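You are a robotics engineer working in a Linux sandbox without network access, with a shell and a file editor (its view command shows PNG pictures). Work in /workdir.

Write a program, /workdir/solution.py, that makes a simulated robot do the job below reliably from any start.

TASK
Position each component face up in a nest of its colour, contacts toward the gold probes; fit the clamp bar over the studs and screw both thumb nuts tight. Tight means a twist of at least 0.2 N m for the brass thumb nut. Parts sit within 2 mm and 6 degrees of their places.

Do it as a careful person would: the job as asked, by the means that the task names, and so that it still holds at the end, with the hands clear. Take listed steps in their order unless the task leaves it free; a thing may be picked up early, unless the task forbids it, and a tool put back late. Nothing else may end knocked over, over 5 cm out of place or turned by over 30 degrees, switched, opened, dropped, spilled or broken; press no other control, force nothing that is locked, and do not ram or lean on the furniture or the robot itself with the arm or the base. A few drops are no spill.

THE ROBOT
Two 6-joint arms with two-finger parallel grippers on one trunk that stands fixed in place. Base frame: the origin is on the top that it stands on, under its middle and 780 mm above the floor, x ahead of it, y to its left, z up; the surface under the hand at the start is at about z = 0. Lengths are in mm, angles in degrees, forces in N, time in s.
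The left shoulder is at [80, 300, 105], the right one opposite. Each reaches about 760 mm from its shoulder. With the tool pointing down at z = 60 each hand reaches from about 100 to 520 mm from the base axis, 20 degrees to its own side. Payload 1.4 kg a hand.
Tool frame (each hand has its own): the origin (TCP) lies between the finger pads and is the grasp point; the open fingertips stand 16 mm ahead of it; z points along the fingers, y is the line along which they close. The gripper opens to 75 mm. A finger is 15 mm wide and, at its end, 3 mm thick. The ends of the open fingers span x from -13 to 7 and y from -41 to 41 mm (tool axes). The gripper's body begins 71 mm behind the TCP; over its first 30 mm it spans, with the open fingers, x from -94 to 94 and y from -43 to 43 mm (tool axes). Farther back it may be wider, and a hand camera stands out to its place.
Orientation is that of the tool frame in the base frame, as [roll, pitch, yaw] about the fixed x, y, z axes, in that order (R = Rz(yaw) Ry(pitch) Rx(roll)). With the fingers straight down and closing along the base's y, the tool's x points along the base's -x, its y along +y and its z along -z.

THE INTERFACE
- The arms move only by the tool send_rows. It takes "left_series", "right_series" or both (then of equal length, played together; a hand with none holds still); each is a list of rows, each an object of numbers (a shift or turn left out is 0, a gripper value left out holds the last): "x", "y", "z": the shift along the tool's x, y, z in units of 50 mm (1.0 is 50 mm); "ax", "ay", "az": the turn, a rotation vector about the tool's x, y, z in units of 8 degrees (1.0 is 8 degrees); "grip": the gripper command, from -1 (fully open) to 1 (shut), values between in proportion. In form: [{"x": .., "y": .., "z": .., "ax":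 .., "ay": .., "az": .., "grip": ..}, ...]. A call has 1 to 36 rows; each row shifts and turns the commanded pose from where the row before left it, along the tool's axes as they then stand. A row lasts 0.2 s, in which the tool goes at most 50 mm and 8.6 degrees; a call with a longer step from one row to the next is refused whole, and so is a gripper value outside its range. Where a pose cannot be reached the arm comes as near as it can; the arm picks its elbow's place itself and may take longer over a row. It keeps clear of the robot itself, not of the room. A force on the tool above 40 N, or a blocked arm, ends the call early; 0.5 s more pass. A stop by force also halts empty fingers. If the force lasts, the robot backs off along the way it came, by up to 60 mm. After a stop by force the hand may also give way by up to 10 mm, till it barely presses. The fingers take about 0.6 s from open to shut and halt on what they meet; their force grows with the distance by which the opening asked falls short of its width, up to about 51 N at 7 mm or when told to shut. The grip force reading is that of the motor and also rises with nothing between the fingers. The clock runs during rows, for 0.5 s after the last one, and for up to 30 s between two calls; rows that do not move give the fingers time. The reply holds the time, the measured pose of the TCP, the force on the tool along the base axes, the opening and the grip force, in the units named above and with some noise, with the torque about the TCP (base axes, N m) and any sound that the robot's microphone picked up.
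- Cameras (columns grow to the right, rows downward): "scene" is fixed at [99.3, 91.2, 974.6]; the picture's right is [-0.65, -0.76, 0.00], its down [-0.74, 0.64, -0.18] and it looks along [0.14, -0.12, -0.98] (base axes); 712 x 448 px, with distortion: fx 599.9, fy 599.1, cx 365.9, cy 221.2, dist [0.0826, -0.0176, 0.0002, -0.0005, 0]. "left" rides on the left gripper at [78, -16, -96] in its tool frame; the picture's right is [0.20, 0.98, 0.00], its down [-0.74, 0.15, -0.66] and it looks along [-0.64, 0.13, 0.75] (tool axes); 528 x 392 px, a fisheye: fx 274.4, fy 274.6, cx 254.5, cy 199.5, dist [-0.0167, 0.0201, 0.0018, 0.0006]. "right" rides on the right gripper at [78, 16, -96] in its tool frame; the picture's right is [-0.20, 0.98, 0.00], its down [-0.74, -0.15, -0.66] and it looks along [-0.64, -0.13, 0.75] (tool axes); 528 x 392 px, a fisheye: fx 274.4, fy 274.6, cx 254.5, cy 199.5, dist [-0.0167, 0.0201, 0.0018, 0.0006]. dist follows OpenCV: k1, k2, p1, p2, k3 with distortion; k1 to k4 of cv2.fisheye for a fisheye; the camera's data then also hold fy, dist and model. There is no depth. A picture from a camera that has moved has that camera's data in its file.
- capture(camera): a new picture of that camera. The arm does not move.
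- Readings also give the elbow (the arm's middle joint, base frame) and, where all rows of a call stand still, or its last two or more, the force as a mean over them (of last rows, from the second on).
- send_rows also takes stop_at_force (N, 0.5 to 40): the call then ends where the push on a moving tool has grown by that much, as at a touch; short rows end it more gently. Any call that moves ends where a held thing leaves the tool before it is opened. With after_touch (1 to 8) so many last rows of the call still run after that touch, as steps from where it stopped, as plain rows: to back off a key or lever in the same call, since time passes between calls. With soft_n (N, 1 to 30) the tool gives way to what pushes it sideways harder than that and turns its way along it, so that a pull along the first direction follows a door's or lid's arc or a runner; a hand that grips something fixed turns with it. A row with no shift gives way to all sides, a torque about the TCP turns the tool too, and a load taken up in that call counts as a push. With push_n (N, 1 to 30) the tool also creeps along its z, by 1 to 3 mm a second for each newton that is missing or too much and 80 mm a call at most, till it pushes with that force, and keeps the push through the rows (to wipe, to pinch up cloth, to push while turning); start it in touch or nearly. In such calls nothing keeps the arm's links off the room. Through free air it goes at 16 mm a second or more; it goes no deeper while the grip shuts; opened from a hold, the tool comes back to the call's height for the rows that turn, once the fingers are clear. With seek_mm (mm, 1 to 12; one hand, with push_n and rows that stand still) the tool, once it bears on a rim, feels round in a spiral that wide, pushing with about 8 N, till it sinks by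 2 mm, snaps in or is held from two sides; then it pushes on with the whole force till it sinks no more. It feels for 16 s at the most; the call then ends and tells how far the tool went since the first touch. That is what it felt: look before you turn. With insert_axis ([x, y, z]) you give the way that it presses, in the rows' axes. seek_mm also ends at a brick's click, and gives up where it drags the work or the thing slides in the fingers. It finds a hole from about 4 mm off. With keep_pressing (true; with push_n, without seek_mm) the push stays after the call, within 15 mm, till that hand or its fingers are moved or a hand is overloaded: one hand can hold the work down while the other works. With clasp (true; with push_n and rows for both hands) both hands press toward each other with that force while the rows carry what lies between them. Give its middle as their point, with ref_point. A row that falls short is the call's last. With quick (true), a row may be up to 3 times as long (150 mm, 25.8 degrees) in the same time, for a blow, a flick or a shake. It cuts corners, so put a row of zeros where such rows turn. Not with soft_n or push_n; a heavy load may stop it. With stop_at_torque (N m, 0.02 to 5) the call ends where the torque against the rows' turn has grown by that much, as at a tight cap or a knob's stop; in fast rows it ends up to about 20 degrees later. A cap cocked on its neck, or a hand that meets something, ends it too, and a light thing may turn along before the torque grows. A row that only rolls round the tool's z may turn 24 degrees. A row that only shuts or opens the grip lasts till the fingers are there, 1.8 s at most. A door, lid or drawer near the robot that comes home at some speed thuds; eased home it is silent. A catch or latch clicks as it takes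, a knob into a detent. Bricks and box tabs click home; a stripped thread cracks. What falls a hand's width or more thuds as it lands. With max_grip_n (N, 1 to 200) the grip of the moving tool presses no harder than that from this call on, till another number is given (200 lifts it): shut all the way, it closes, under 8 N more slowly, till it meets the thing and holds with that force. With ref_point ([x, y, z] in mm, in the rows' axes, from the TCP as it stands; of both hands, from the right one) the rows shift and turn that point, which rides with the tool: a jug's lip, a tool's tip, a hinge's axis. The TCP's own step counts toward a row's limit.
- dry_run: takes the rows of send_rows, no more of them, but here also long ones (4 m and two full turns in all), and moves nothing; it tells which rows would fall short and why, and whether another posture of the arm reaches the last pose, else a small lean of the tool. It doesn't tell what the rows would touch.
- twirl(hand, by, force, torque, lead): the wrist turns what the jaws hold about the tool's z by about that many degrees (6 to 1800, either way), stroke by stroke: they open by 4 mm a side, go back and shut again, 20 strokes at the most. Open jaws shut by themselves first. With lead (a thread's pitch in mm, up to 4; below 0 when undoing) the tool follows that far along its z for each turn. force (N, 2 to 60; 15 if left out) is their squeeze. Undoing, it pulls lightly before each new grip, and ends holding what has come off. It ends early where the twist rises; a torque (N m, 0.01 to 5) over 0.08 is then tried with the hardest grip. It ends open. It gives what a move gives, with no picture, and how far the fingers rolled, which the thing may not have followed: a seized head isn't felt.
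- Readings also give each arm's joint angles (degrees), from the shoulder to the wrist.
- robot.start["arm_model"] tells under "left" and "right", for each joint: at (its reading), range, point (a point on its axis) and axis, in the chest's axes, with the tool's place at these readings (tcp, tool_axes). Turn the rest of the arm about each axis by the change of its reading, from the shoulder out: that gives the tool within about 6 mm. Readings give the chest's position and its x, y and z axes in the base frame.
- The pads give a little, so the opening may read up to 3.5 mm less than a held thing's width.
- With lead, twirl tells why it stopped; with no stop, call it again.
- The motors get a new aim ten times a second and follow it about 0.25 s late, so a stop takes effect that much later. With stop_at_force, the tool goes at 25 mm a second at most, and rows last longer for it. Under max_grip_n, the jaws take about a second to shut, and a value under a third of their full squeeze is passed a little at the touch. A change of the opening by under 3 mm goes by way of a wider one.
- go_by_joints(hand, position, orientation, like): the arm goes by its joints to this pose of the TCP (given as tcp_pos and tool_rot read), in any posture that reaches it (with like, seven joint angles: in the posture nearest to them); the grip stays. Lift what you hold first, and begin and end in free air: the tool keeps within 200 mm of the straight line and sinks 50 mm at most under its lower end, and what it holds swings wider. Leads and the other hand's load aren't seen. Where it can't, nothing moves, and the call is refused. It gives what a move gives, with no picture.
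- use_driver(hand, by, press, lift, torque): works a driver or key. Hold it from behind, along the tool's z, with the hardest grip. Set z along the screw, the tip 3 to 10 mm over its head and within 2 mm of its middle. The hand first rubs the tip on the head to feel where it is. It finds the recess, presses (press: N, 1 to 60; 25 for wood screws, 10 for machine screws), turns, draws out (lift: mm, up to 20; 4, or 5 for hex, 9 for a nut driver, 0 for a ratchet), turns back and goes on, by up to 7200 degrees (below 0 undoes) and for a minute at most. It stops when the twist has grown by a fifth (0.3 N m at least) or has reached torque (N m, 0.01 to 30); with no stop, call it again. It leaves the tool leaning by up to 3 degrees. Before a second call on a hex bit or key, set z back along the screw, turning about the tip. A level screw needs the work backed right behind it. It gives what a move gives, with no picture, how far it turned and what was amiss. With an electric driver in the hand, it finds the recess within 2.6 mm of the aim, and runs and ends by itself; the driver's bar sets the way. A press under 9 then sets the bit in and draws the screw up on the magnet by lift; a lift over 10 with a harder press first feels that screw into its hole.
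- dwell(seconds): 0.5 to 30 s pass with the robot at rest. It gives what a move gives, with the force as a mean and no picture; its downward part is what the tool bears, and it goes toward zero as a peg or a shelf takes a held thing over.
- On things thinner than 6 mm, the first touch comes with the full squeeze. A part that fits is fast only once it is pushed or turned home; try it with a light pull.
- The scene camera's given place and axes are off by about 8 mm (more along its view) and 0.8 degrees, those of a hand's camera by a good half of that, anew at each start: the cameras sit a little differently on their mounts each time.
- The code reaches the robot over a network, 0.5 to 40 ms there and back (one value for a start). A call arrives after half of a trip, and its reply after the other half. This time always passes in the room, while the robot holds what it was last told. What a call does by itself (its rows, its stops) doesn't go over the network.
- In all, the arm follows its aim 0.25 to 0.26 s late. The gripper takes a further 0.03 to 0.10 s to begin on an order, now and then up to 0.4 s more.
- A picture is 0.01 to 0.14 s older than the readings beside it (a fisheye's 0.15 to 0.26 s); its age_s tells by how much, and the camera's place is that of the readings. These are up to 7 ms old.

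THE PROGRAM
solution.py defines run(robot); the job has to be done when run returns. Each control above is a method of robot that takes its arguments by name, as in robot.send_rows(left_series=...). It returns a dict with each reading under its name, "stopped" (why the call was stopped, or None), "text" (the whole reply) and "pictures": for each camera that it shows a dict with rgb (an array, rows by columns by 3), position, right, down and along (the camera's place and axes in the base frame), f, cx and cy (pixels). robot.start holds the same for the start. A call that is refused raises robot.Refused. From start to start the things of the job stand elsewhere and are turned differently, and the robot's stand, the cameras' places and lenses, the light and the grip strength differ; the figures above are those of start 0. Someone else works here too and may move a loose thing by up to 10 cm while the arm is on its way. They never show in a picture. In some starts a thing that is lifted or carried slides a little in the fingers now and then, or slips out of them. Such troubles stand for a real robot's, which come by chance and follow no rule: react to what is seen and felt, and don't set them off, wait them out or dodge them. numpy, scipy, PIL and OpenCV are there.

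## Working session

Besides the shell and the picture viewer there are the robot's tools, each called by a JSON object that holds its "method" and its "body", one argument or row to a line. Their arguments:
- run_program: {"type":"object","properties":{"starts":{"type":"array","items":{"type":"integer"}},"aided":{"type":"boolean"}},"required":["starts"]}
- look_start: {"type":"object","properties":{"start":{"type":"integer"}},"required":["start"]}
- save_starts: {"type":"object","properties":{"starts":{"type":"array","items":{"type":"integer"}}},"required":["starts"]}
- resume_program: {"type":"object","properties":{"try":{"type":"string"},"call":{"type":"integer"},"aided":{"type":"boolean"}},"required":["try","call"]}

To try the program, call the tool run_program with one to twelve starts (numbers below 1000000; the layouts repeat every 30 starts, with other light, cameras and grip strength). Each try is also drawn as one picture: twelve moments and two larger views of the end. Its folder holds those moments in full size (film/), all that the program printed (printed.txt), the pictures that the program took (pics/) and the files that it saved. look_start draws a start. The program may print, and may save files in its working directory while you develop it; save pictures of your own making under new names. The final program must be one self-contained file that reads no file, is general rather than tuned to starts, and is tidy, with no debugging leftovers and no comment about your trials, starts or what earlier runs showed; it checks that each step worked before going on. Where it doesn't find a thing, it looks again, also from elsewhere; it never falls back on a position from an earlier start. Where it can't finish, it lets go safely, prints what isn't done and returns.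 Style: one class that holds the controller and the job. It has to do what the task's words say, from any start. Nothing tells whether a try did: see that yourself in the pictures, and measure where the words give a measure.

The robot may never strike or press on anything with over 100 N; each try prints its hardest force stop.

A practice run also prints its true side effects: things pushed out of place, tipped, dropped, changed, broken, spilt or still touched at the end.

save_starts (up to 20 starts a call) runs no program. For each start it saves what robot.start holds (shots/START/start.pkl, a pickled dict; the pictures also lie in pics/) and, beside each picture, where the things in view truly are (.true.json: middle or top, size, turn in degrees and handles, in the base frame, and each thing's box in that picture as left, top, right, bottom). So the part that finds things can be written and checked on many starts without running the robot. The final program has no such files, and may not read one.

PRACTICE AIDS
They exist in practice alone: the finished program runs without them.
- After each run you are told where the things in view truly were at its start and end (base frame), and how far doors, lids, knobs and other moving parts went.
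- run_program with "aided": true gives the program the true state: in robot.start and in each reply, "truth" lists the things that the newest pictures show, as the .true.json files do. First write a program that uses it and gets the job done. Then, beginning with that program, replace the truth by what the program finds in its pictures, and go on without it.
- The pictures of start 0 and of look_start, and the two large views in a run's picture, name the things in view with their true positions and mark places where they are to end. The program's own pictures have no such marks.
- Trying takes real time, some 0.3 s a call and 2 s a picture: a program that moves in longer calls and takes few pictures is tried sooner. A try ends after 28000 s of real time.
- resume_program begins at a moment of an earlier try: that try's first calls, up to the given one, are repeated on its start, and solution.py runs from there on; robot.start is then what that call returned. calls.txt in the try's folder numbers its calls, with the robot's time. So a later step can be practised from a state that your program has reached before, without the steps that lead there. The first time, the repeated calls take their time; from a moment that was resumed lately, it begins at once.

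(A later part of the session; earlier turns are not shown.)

View /workdir/dev/m0.png

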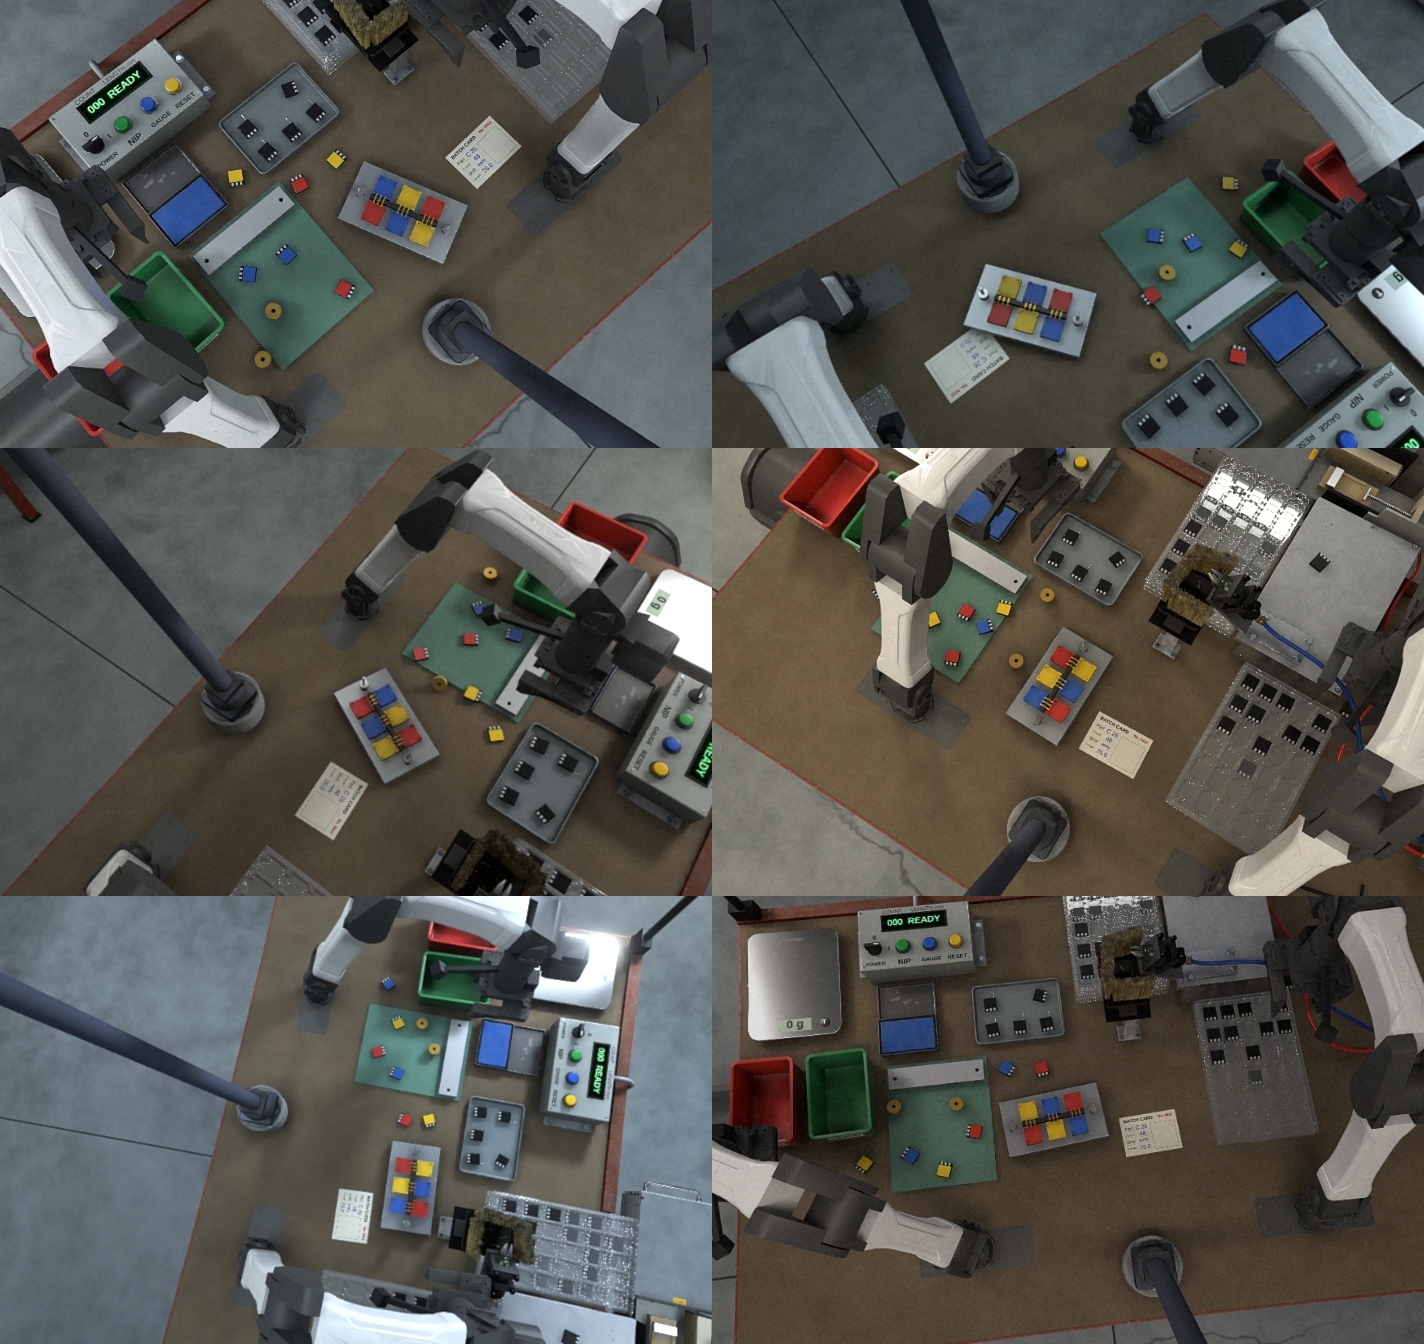

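View /workdir/dev/m1.png

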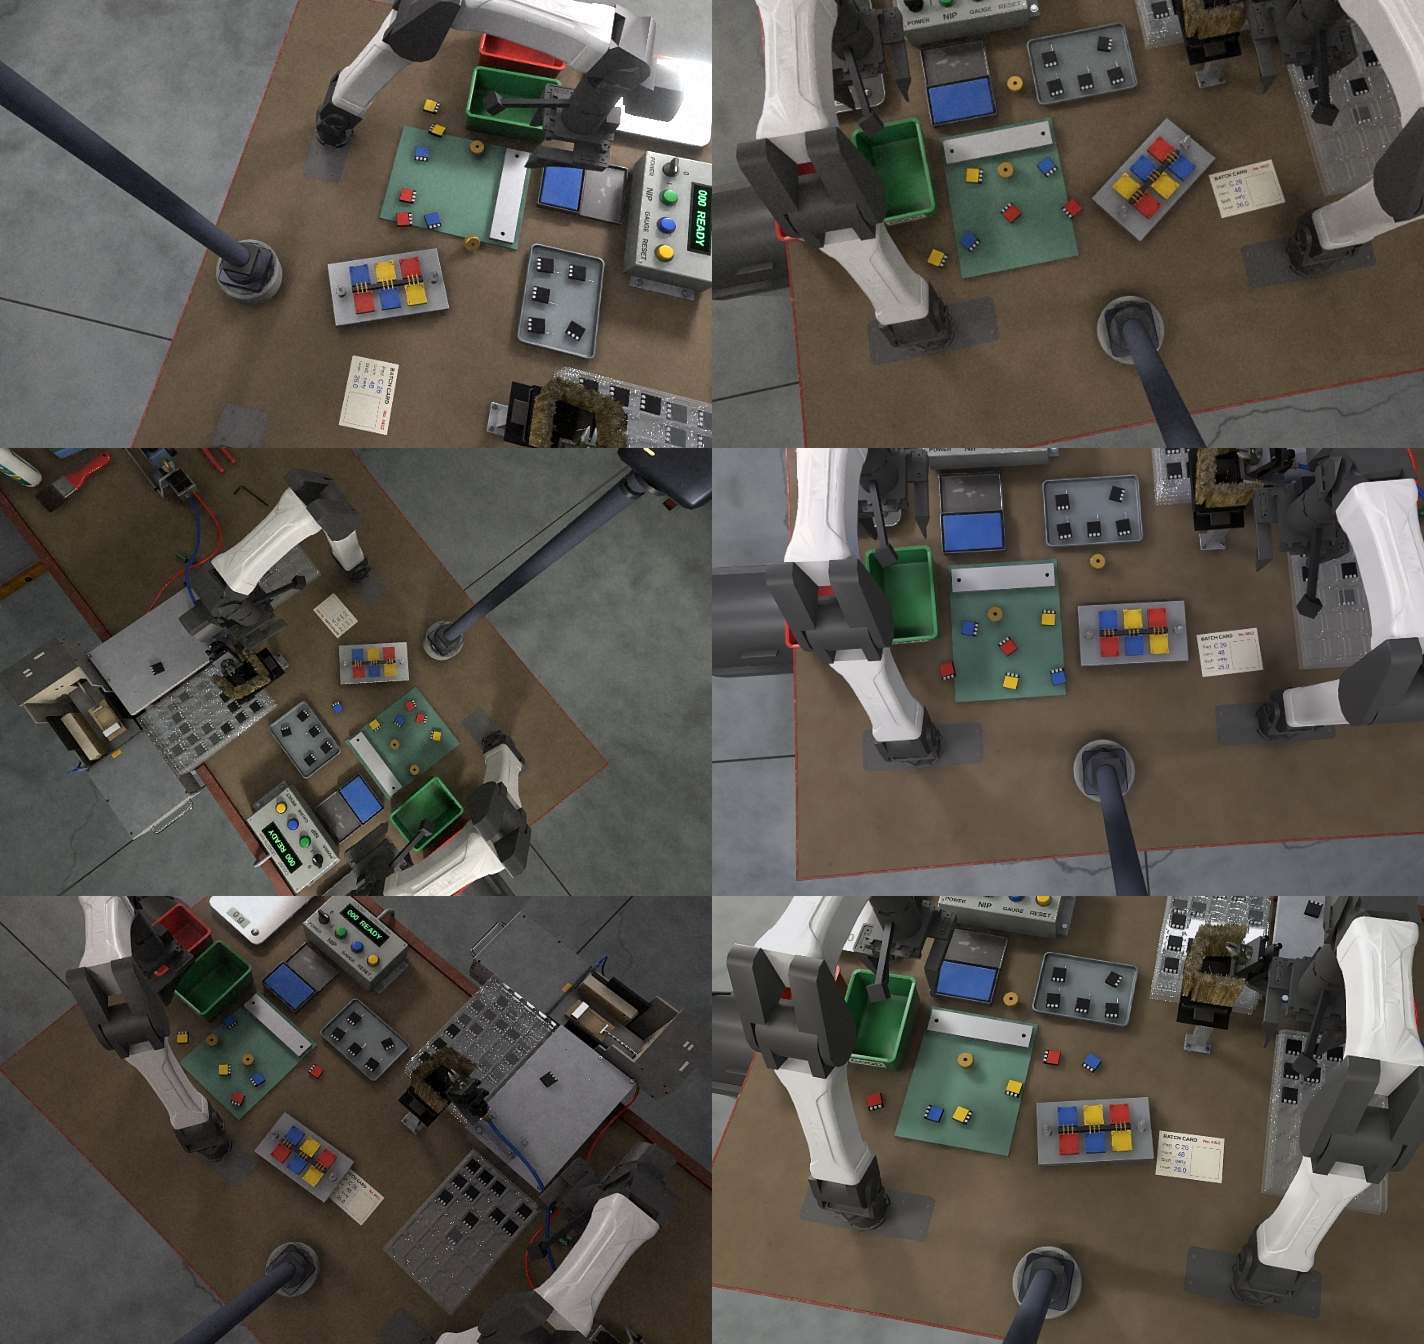

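View /workdir/dev/m2.png

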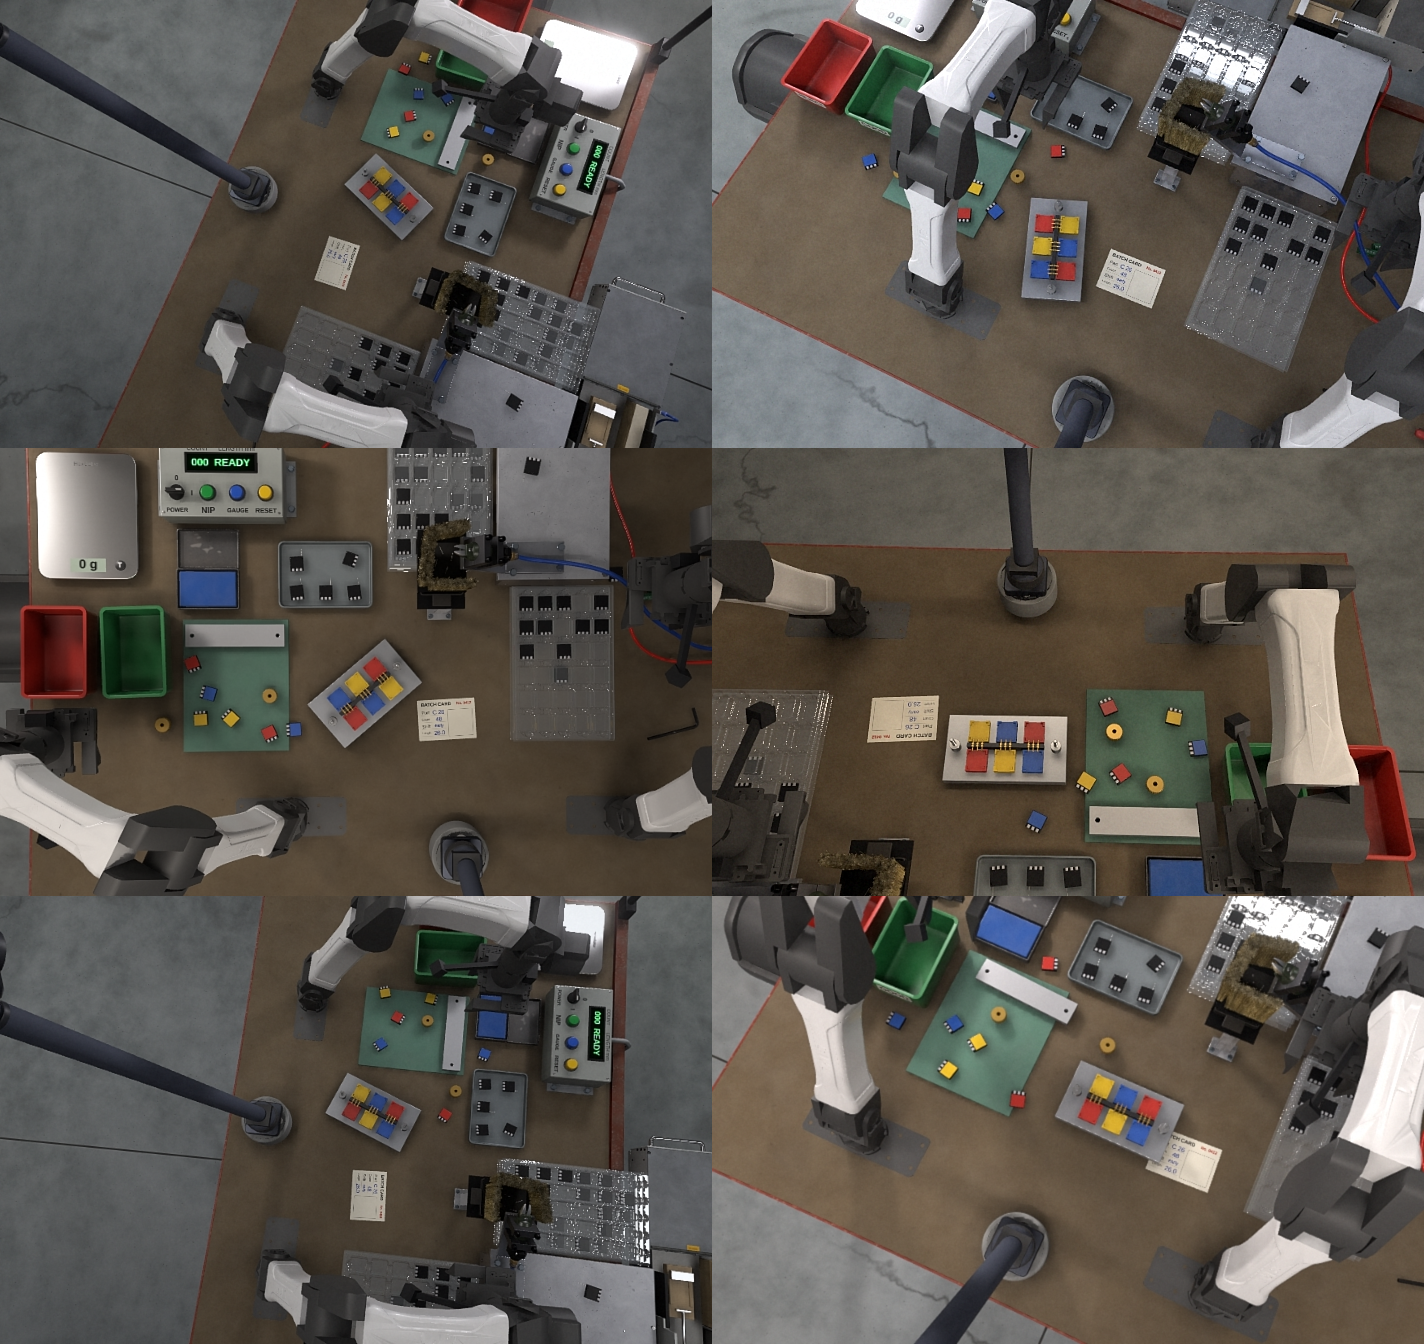

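```bash
cd /workdir && cat > dev/kin.py <<'EOF'
import numpy as np, pickle
from scipy.spatial.transform import Rotation as Rot
from scipy.optimize import least_squares
class Kin:
    def __init__(s,m,chest):
        s.at=np.array(m['at']);s.rng=np.array(m['range']);s.pt=np.array(m['point'])+chest;s.ax=np.array(m['axis']);s.tcp=np.array(m['tcp'])+chest;s.R=np.array(m['tool_axes']).T
    def fk(s,q):
        R=np.eye(3);t=np.zeros(3)
        for i in range(7):
            if i==2: continue
            Ri=Rot.from_rotvec(s.ax[i]/np.linalg.norm(s.ax[i])*np.radians(q[i]-s.at[i])).as_matrix()
            t=t+R@(s.pt[i]-Ri@s.pt[i]);R=R@Ri
        return R@s.tcp+t,R@s.R
    def ik(s,p,R,q0=None):
        idx=[0,1,3,4,5,6]
        q0=s.at if q0 is None else q0
        def f(x):
            q=np.zeros(7);q[idx]=x
            pp,RR=s.fk(q)
            return np.r_[pp-p,Rot.from_matrix(RR@R.T).as_rotvec()*200]
        r=least_squares(f,q0[idx])
        q=np.zeros(7);q[idx]=r.x
        return q,np.abs(r.fun).max()
if __name__=='__main__':
    d=pickle.load(open('shots/0/start.pkl','rb'))
    K=Kin(d['arm_model']['left'],np.array([0,0,105.]))
    d5=pickle.load(open('shots/5/start.pkl','rb'))
    print(K.fk(d5['left_joint angles']),d5['left_tcp_pos'],d5['left_tool_rot'],d5['left_joint angles'])
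    D=np.diag([-1.,1,-1])
    np.set_printoptions(precision=0,suppress=True)
    for z in (15,40,80,120,160,200):
        for r in (100,150,200,300,400,450,480,500,520,540):
            q,e=K.ik(np.array([60+r,300,z]),D)
            print(z,r,q,round(e,1))
EOF
python3 dev/kin.py
```

```text
(array([188.2023338 , 628.06822355, 116.48571042]), array([[-0.99998315, -0.00162497, -0.00600083],
       [-0.00165419,  0.99989193,  0.01488755],
       [ 0.00597544,  0.01488922, -0.99987734]])) [188.0, 628.3, 116.6] [179.1, -0.3, -179.8] [-62.0, 21.3, 0.0, 81.2, 76.9, 90.7, -61.9]
15 100 [ -0. -25.   0. 149.  56.  90.  -0.] 0.0
15 150 [ -0. -12.   0. 141.  51.  90.  -0.] 0.0
15 200 [ -0.  -0.   0. 131.  49.  90.  -0.] 0.0
15 300 [ -0.  20.   0. 106.  54.  90.  -0.] 0.0
15 400 [-0. 42.  0. 73. 66. 90.  0.] 0.0
15 450 [-0. 57.  0. 45. 78. 90.  0.] 0.0
15 480 [-0. 73.  0. 14. 92. 90.  0.] 4.8
15 500 [-0. 73.  0. 14. 89. 90.  0.] 14.4
15 520 [-0. 73.  0. 14. 86. 90.  0.] 24.1
15 540 [-0. 74.  0. 14. 83. 90.  0.] 33.8
40 100 [ -0. -27.   0. 145.  63.  90.  -0.] 0.0
40 150 [ -0. -14.   0. 137.  58.  90.  -0.] 0.0
40 200 [ -0.  -3.   0. 127.  56.  90.  -0.] 0.0
40 300 [ -0.  18.   0. 103.  59.  90.  -0.] 0.0
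40 400 [-0. 41.  0. 68. 71. 90.  0.] 0.0
40 450 [-0. 58.  0. 37. 84. 90.  0.] 0.0
40 480 [-0. 70.  0. 14. 93. 90.  0.] 8.7
40 500 [-0. 70.  0. 14. 91. 90.  0.] 18.2
40 520 [-0. 71.  0. 14. 88. 90.  0.] 27.8
40 540 [-0. 71.  0. 14. 85. 90.  0.] 37.4
80 100 [ -0. -29.   0. 136.  73.  90.  -0.] 0.0
80 150 [ -0. -17.   0. 129.  68.  90.  -0.] 0.0
80 200 [ -0.  -5.   0. 120.  65.  90.  -0.] 0.0
80 300 [-0. 16.  0. 96. 68. 90. -0.] 0.0
80 400 [-0. 41.  0. 60. 80. 90.  0.] 0.0
80 450 [ -0.  65.   0.  14. 100.  90.   0.] 2.2
80 480 [-0. 66.  0. 14. 96. 90.  0.] 16.0
80 500 [-0. 66.  0. 14. 93. 90.  0.] 25.4
80 520 [-0. 66.  0. 14. 90. 90.  0.] 34.9
80 540 [-0. 67.  0. 14. 87. 90.  0.] 44.4
120 100 [ -0. -29.   0. 127.  82.  90.  -0.] 0.0
120 150 [ -0. -17.   0. 120.  77.  90.  -0.] 0.0
120 200 [ -0.  -6.   0. 112.  75.  90.  -0.] 0.0
120 300 [-0. 16.  0. 88. 77. 90. -0.] 0.0
120 400 [-0. 43.  0. 47. 90. 90.  0.] 0.0
120 450 [ -0.  61.   0.  14. 102.  90.   0.] 11.2
120 480 [-0. 61.  0. 14. 98. 90.  0.] 24.7
120 500 [-0. 62.  0. 14. 95. 90.  0.] 34.0
120 520 [-0. 62.  0. 14. 92. 90.  0.] 43.2
120 540 [-0. 63.  0. 14. 89. 90.  0.] 52.6
160 100 [ -0. -27.   0. 117.  90.  90.  -0.] 0.0
160 150 [ -0. -16.   0. 111.  86.  90.  -0.] 0.0
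160 200 [ -0.  -6.   0. 102.  84.  90.  -0.] 0.0
160 300 [-0. 17.  0. 78. 86. 90. -0.] 0.0
160 400 [ -0.  55.   0.  14. 111.  90.   0.] 0.2
160 450 [ -0.  56.   0.  14. 104.  90.   0.] 21.4
160 480 [-0. 57.  0. 14. 99. 90.  0.] 34.7
160 500 [-0. 58.  0. 14. 96. 90.  0.] 43.8
160 520 [-0. 58.  0. 14. 93. 90.  0.] 52.9
160 540 [-0. 59.  0. 14. 90. 90.  0.] 62.1
200 100 [ -0. -25.   0. 106.  98.  90.  -0.] 0.0
200 150 [ -0. -14.   0. 100.  95.  90.  -0.] 0.0
200 200 [-0. -4.  0. 91. 93. 90. -0.] 0.0
200 300 [-0. 19.  0. 65. 96. 90. -0.] 0.0
200 400 [ -0.  50.   0.  14. 112.  90.   0.] 12.1
200 450 [ -0.  52.   0.  14. 105.  90.   0.] 32.9
200 480 [ -0.  53.   0.  14. 100.  90.   0.] 46.0
200 500 [-0. 54.  0. 14. 97. 90.  0.] 54.9
200 520 [-0. 54.  0. 14. 94. 90.  0.] 63.8
200 540 [-0. 55.  0. 14. 91. 90.  0.] 72.8
```

{"method": "look_start", "body": {
  "start": 15
}}

```text
time: 0.0
left_tcp_pos: [396.9, 296.6, 124.4]
left_tool_rot: [-179.7, -0.8, -180.0]
left_ft_force: [0.3, -0.5, -1.1]
left_ft_torque: [0.0, 0.02, -0.01]
left_gripper_width: 74.9
left_finger_force: 0.0
left_joint angles: [0.4, 25.3, 0.0, 73.8, 81.7, 89.7, 0.4]
left_elbow: [193.0, 299.1, 343.9]
right_tcp_pos: [396.2, -296.9, 122.5]
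right_tool_rot: [179.8, -1.4, 179.8]
right_ft_force: [0.3, 0.4, 0.7]
right_ft_torque: [0.0, 0.01, 0.0]
right_gripper_width: 74.9
right_finger_force: 0.1
right_joint angles: [0.4, 25.7, 0.0, 73.8, 81.9, 89.7, 0.5]
right_elbow: [194.0, -299.0, 342.8]
chest position: [-0.1, -0.1, 104.9]
chest axes: [[1.0, 0.0, 0.0], [0.0, 1.0, 0.0], [0.0, 0.0, 1.0]]
pictures: runs/002_start15/pics/000_scene.png, runs/002_start15/pics/000_right.png, runs/002_start15/pics/000_left.png
```

```bash
cd /workdir && python3 -c "
import cv2
a=cv2.imread('runs/002_start15/pics/000_scene.png')[230:400,210:520]
b=cv2.imread('shots/15/pics/000_scene.png')[230:400,210:520]
import numpy as np
cv2.imwrite('dev/v.png',cv2.resize(np.vstack([a,b]),None,fx=3.5,fy=3.5,interpolation=cv2.INTER_CUBIC))
"
```

```text
(no output)
```

View /workdir/dev/v.png

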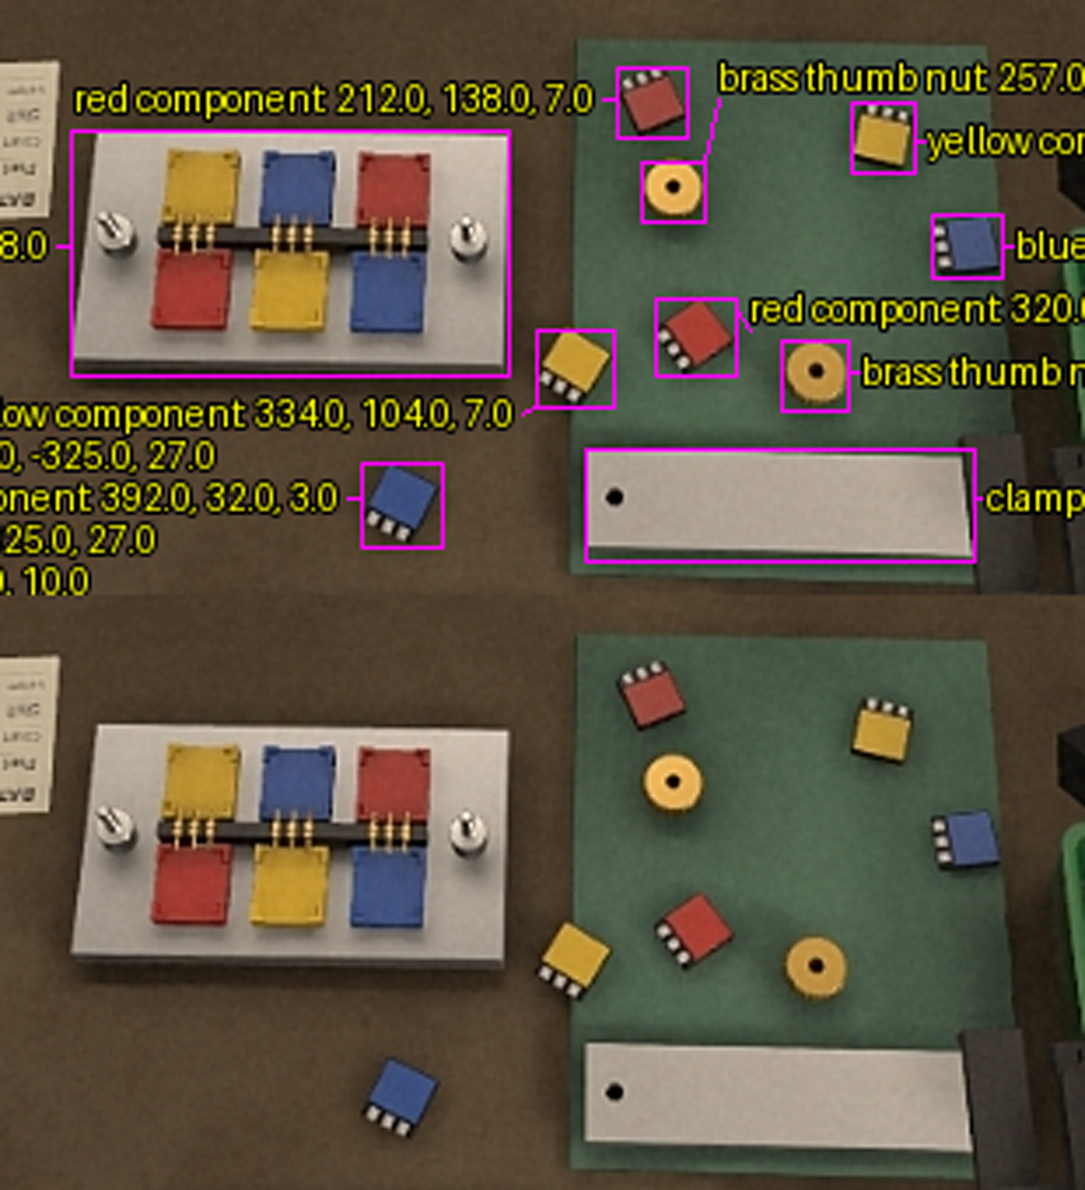

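```bash
cd /workdir && cat > solution.py <<'EOF'
import numpy as np, pickle, os, sys, time
from scipy.spatial.transform import Rotation as Rot
np.set_printoptions(precision=1,suppress=True,linewidth=200)
def down(yaw=0,lean=0):
    return Rot.from_euler('z',yaw,degrees=True).as_matrix()@Rot.from_euler('y',-lean,degrees=True).as_matrix()@np.diag([-1.,1,-1])
def run(robot):
    print(os.getcwd(), os.listdir('.'), os.path.exists('/workdir/dev'), [a for a in dir(robot) if not a.startswith('_')])
    st={'r':robot.start}
    log=[]
    def pose(r=None):
        r=r or st['r']
        return np.array(r['left_tcp_pos']),Rot.from_euler('xyz',r['left_tool_rot'],degrees=True).as_matrix()
    cmd=list(pose())
    def move(p,R,grip=None,step=25,hold=1,**kw):
        p=np.array(p,float)
        p0,R0=cmd
        rv=Rot.from_matrix(R0.T@R).as_rotvec()
        n=int(max(1,np.ceil(np.linalg.norm(p-p0)/step),np.ceil(np.degrees(np.linalg.norm(rv))/8)))
        rows=[]
        for i in range(n):
            Ri=R0@Rot.from_rotvec(rv*i/n).as_matrix()
            d=Ri.T@(p-p0)/n/50; a=np.degrees(rv)/n/8
            row=dict(x=d[0],y=d[1],z=d[2],ax=a[0],ay=a[1],az=a[2])
            row={k:float(v) for k,v in row.items()}
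            if grip is not None: row['grip']=grip
            rows.append(row)
        rows+=[{'x':0.}]*hold
        t=time.time()
        r=robot.send_rows(left_series=rows,**kw); st['r']=r
        cmd[:]=[p,R]
        pp,RR=pose()
        print('t',r['time'],'cmd',p,'err',pp-p,np.degrees(Rot.from_matrix(RR@R.T).as_rotvec()),'F',r['left_ft_force'],r['left_ft_torque'],'q',r['left_joint angles'],r['left_gripper_width'],r['stopped'],list(r['pictures']),round(time.time()-t,1))
        return r
    def snap(tag):
        t=time.time()
        r=robot.capture(camera='left')
        log.append((tag,r,[c.copy() for c in cmd]))
        print('snap',tag,r.get('time'),round(time.time()-t,1))
        return r
    r=snap('start'); print(r['text']); print(r.keys()); print(r.get('truth'))
    r=move([330,200,130],down(0));print(r['text'])
    snap('a')
    move([280,140,120],down(0));snap('b')
    move([280,140,120],down(0),hold=3);snap('b2')
    for d in (1,2,3,4,6,8,6,4,3,2,1,0,-2,-4): move([280+d,140,120],down(0))
    for d in (1,2,3,4,6,8,6,4,3,2,1,0,-2,-4): move([280,140+d,120],down(0))
    for d in (1,2,3,4,6,8,6,4,3,2,1,0,-2,-4): move([280,140,120+d],down(0))
    move([280,140,80],down(0));snap('c')
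    move([300,140,62],down(0));snap('d')
    move([300,140,80],down(0),grip=0.2,hold=4);snap('e')
    move([300,140,80],down(0),grip=1,hold=4);snap('f')
    move([330,140,80],down(0,-25),grip=-1,hold=4);snap('g')
    move([330,140,50],down(0,-25));snap('g2')
    move([330,70,90],down(0));snap('h')
    move([250,70,90],down(0,25));snap('i')
    move([250,140,90],down(0,35));
    move([250,140,60],down(0,35));snap('i2')
    move([280,140,100],down(-45));snap('j')
    move([280,140,100],down(-90));snap('k')
    move([280,90,90],down(-90));snap('l')
    move([280,140,100],down(-135));snap('m')
    move([300,300,100],down(0));snap('n')
    move([300,300,50],down(0));snap('o')
    move([310,310,45],down(0,40));snap('p')
    move([390,348,80],down(0));snap('q')
    move([390,348,45],down(0));snap('r')
    move([370,300,45],down(0,40));snap('s')
    pickle.dump(log,open('log.pkl','wb'))
EOF
```

```text
(no output)
```

{"method": "run_program", "body": {
  "starts": [5],
  "aided": true
}}

```text
start 5: the program ran to its end; ended at 78 s after 88 calls; force stops 0; side effects: none; picture: runs/003_start5/film.png
truly, at the start (base frame, mm): test fixture middle [278.0, 140.0, 28.0], turned 96.0 degrees; red component middle [274.0, 287.0, 7.0], turned 166.0 degrees; blue component middle [243.0, 405.0, 7.0], turned 142.0 degrees; yellow component middle [210.0, 346.0, 7.0], turned 73.0 degrees; blue component middle [390.0, 218.0, 3.0], turned -38.0 degrees; yellow component middle [238.0, 489.0, 3.0], turned -131.0 degrees; red component middle [380.0, 152.0, 3.0], turned -81.0 degrees; clamp bar middle [390.0, 348.0, 9.0], turned -90.0 degrees; brass thumb nut middle [335.0, 427.0, 13.0], turned 2.0 degrees; brass thumb nut middle [327.0, 314.0, 13.0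], turned -90.0 degrees; air hose middle [439.0, -333.0, 82.0]; finished component middle [401.0, -307.0, 27.0], turned -90.0 degrees; finished component middle [401.0, -274.0, 27.0], turned -91.0 degrees; finished component middle [444.0, -306.0, 27.0], turned -91.0 degrees; finished component middle [358.0, -241.0, 27.0], turned -88.0 degrees; finished component middle [444.0, -240.0, 27.0], turned -88.0 degrees
truly, at the end (base frame, mm): test fixture middle [278.0, 140.0, 28.0], turned 96.0 degrees; red component middle [274.0, 287.0, 7.0], turned 166.0 degrees; blue component middle [243.0, 405.0, 7.0], turned 142.0 degrees; blue component middle [390.0, 218.0, 3.0], turned -38.0 degrees; yellow component middle [238.0, 489.0, 3.0], turned -131.0 degrees; red component middle [380.0, 152.0, 3.0], turned -81.0 degrees; clamp bar middle [390.0, 348.0, 9.0], turned -90.0 degrees; brass thumb nut middle [335.0, 427.0, 13.0], turned 2.0 degrees; brass thumb nut middle [327.0, 314.0, 13.0], turned -90.0 degrees; air hose middle [439.0, -333.0, 82.0]; parts mat middle [300.0, 348.0, 2.0], turned -90.0 degrees; finished component middle [401.0, -307.0, 27.0], turned -90.0 degrees; finished component middle [401.0, -274.0, 27.0], turned -91.0 degrees; finished component middle [444.0, -306.0, 27.0], turned -91.0 degrees; finished component middle [358.0, -241.0, 27.0], turned -88.0 degrees; finished component middle [444.0, -240.0, 27.0], turned -88.0 degrees
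[-0.5 -4.4 -0.5] F [0.0, -0.6, 0.2] [-0.04, 0.0, -0.03] q [38.0, 21.5, 0.0, 85.9, 68.8, 92.3, 37.4] 75.0 None [] 0.8
snap h None 1.2
t 56.9 cmd [250.  70.  90.] err [-8.2 -0.9 -5.4] [-0.2 -4.5 -0.2] F [1.1, -1.2, 1.2] [0.02, 0.0, -0.04] q [59.0, -4.4, 0.0, 118.7, 49.2, 114.8, 55.2] 75.0 None [] 0.7
snap i None 1.6
t 58.2 cmd [250. 140.  90.] err [-8.4 -3.1 -6.5] [-0.2 -4.5  0. ] F [-0.6, -1.1, 0.8] [0.04, 0.02, 0.06] q [56.0, -23.2, 0.0, 136.2, 42.1, 121.7, 48.9] 75.0 None [] 0.6
t 59.3 cmd [250. 140.  60.] err [-4.9 -0.9 -3.6] [-0.3 -5.   0.1] F [-0.8, -0.3, 0.9] [0.0, -0.02, 0.0] q [55.1, -22.0, 0.0, 142.2, 34.0, 121.7, 47.9] 75.0 None [] 0.5
snap i2 None 1.1
t 61.7 cmd [280. 140. 100.] err [-9.  -0.2 -4.6] [-0.  -5.1  0.1] F [-1.6, -0.3, -0.1] [-0.01, -0.02, 0.03] q [40.1, 4.8, 0.0, 106.0, 65.4, 93.3, -4.9] 75.0 None [] 1.0
snap j None 1.4
t 63.6 cmd [280. 140. 100.] err [-7.  -0.4 -3.8] [-0.1 -4.7  0.5] F [0.9, -0.4, 0.9] [0.0, 0.02, -0.01] q [45.6, 2.5, 0.0, 108.7, 65.5, 93.3, -44.0] 75.0 None [] 0.9
snap k None 1.1
t 64.9 cmd [280.  90.  90.] err [-8.3  0.4 -3.1] [-0.3 -4.5  0.1] F [-0.8, 0.8, -0.5] [-0.03, 0.04, -0.04] q [51.8, 10.5, 0.0, 101.8, 64.6, 93.4, -38.2] 75.0 None [] 0.7
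snap l None 1.1
t 66.9 cmd [280. 140. 100.] err [-7.3 -2.2 -2.8] [-0.3 -5.   0.3] F [0.2, -0.3, -0.1] [0.02, -0.03, -0.01] q [48.9, -4.2, 0.0, 115.8, 64.9, 93.6, -85.9] 75.0 None [] 0.9
snap m None 1.6
t 71.0 cmd [300. 300. 100.] err [-8.9 -1.6 -2.5] [ 0.1 -4.7 -0.4] F [-2.7, 0.6, -1.3] [-0.04, 0.04, -0.02] q [0.4, -3.4, 0.0, 113.5, 65.2, 90.1, 0.0] 75.0 None [] 2.1
snap n None 1.1
t 72.1 cmd [300. 300.  50.] err [-3.9 -0.8  0.8] [-0. -5. -0.] F [0.7, -0.1, 0.8] [0.0, 0.04, 0.03] q [0.2, -0.4, 0.0, 121.5, 53.9, 90.1, 0.1] 75.0 None [] 0.6
snap o None 1.3
t 73.9 cmd [310. 310.  45.] err [-2.9 -0.3  0.1] [-0.1 -4.3  0.2] F [0.7, -0.9, 0.6] [0.01, 0.04, 0.03] q [-3.3, -34.6, 0.0, 155.5, 14.9, 87.8, -2.2] 75.0 None [] 1.0
snap p None 1.1
t 75.6 cmd [390. 348.  80.] err [-8.3 -2.8  6.7] [-0.5 -4.9 -0.1] F [0.6, 0.1, -0.9] [-0.04, 0.0, -0.01] q [-7.5, 17.1, 0.0, 93.0, 65.2, 88.9, -7.6] 75.0 None [] 0.8
snap q None 1.0
t 76.7 cmd [390. 348.  45.] err [-4.  -2.1  8. ] [-0.5 -5.  -0.1] F [0.5, -1.0, -0.1] [-0.04, -0.01, 0.02] q [-7.6, 19.2, 0.0, 97.9, 58.0, 88.9, -7.6] 75.0 None [] 0.6
snap r None 0.8
t 78.5 cmd [370. 300.  45.] err [-3.5 -1.   3.9] [-0.2 -4.1 -0.4] F [2.8, 0.5, 0.6] [-0.02, 0.08, -0.01] q [-0.1, -17.2, 0.0, 145.6, 7.5, 89.4, -0.3] 75.0 None [] 1.0
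snap s None 1.2
```

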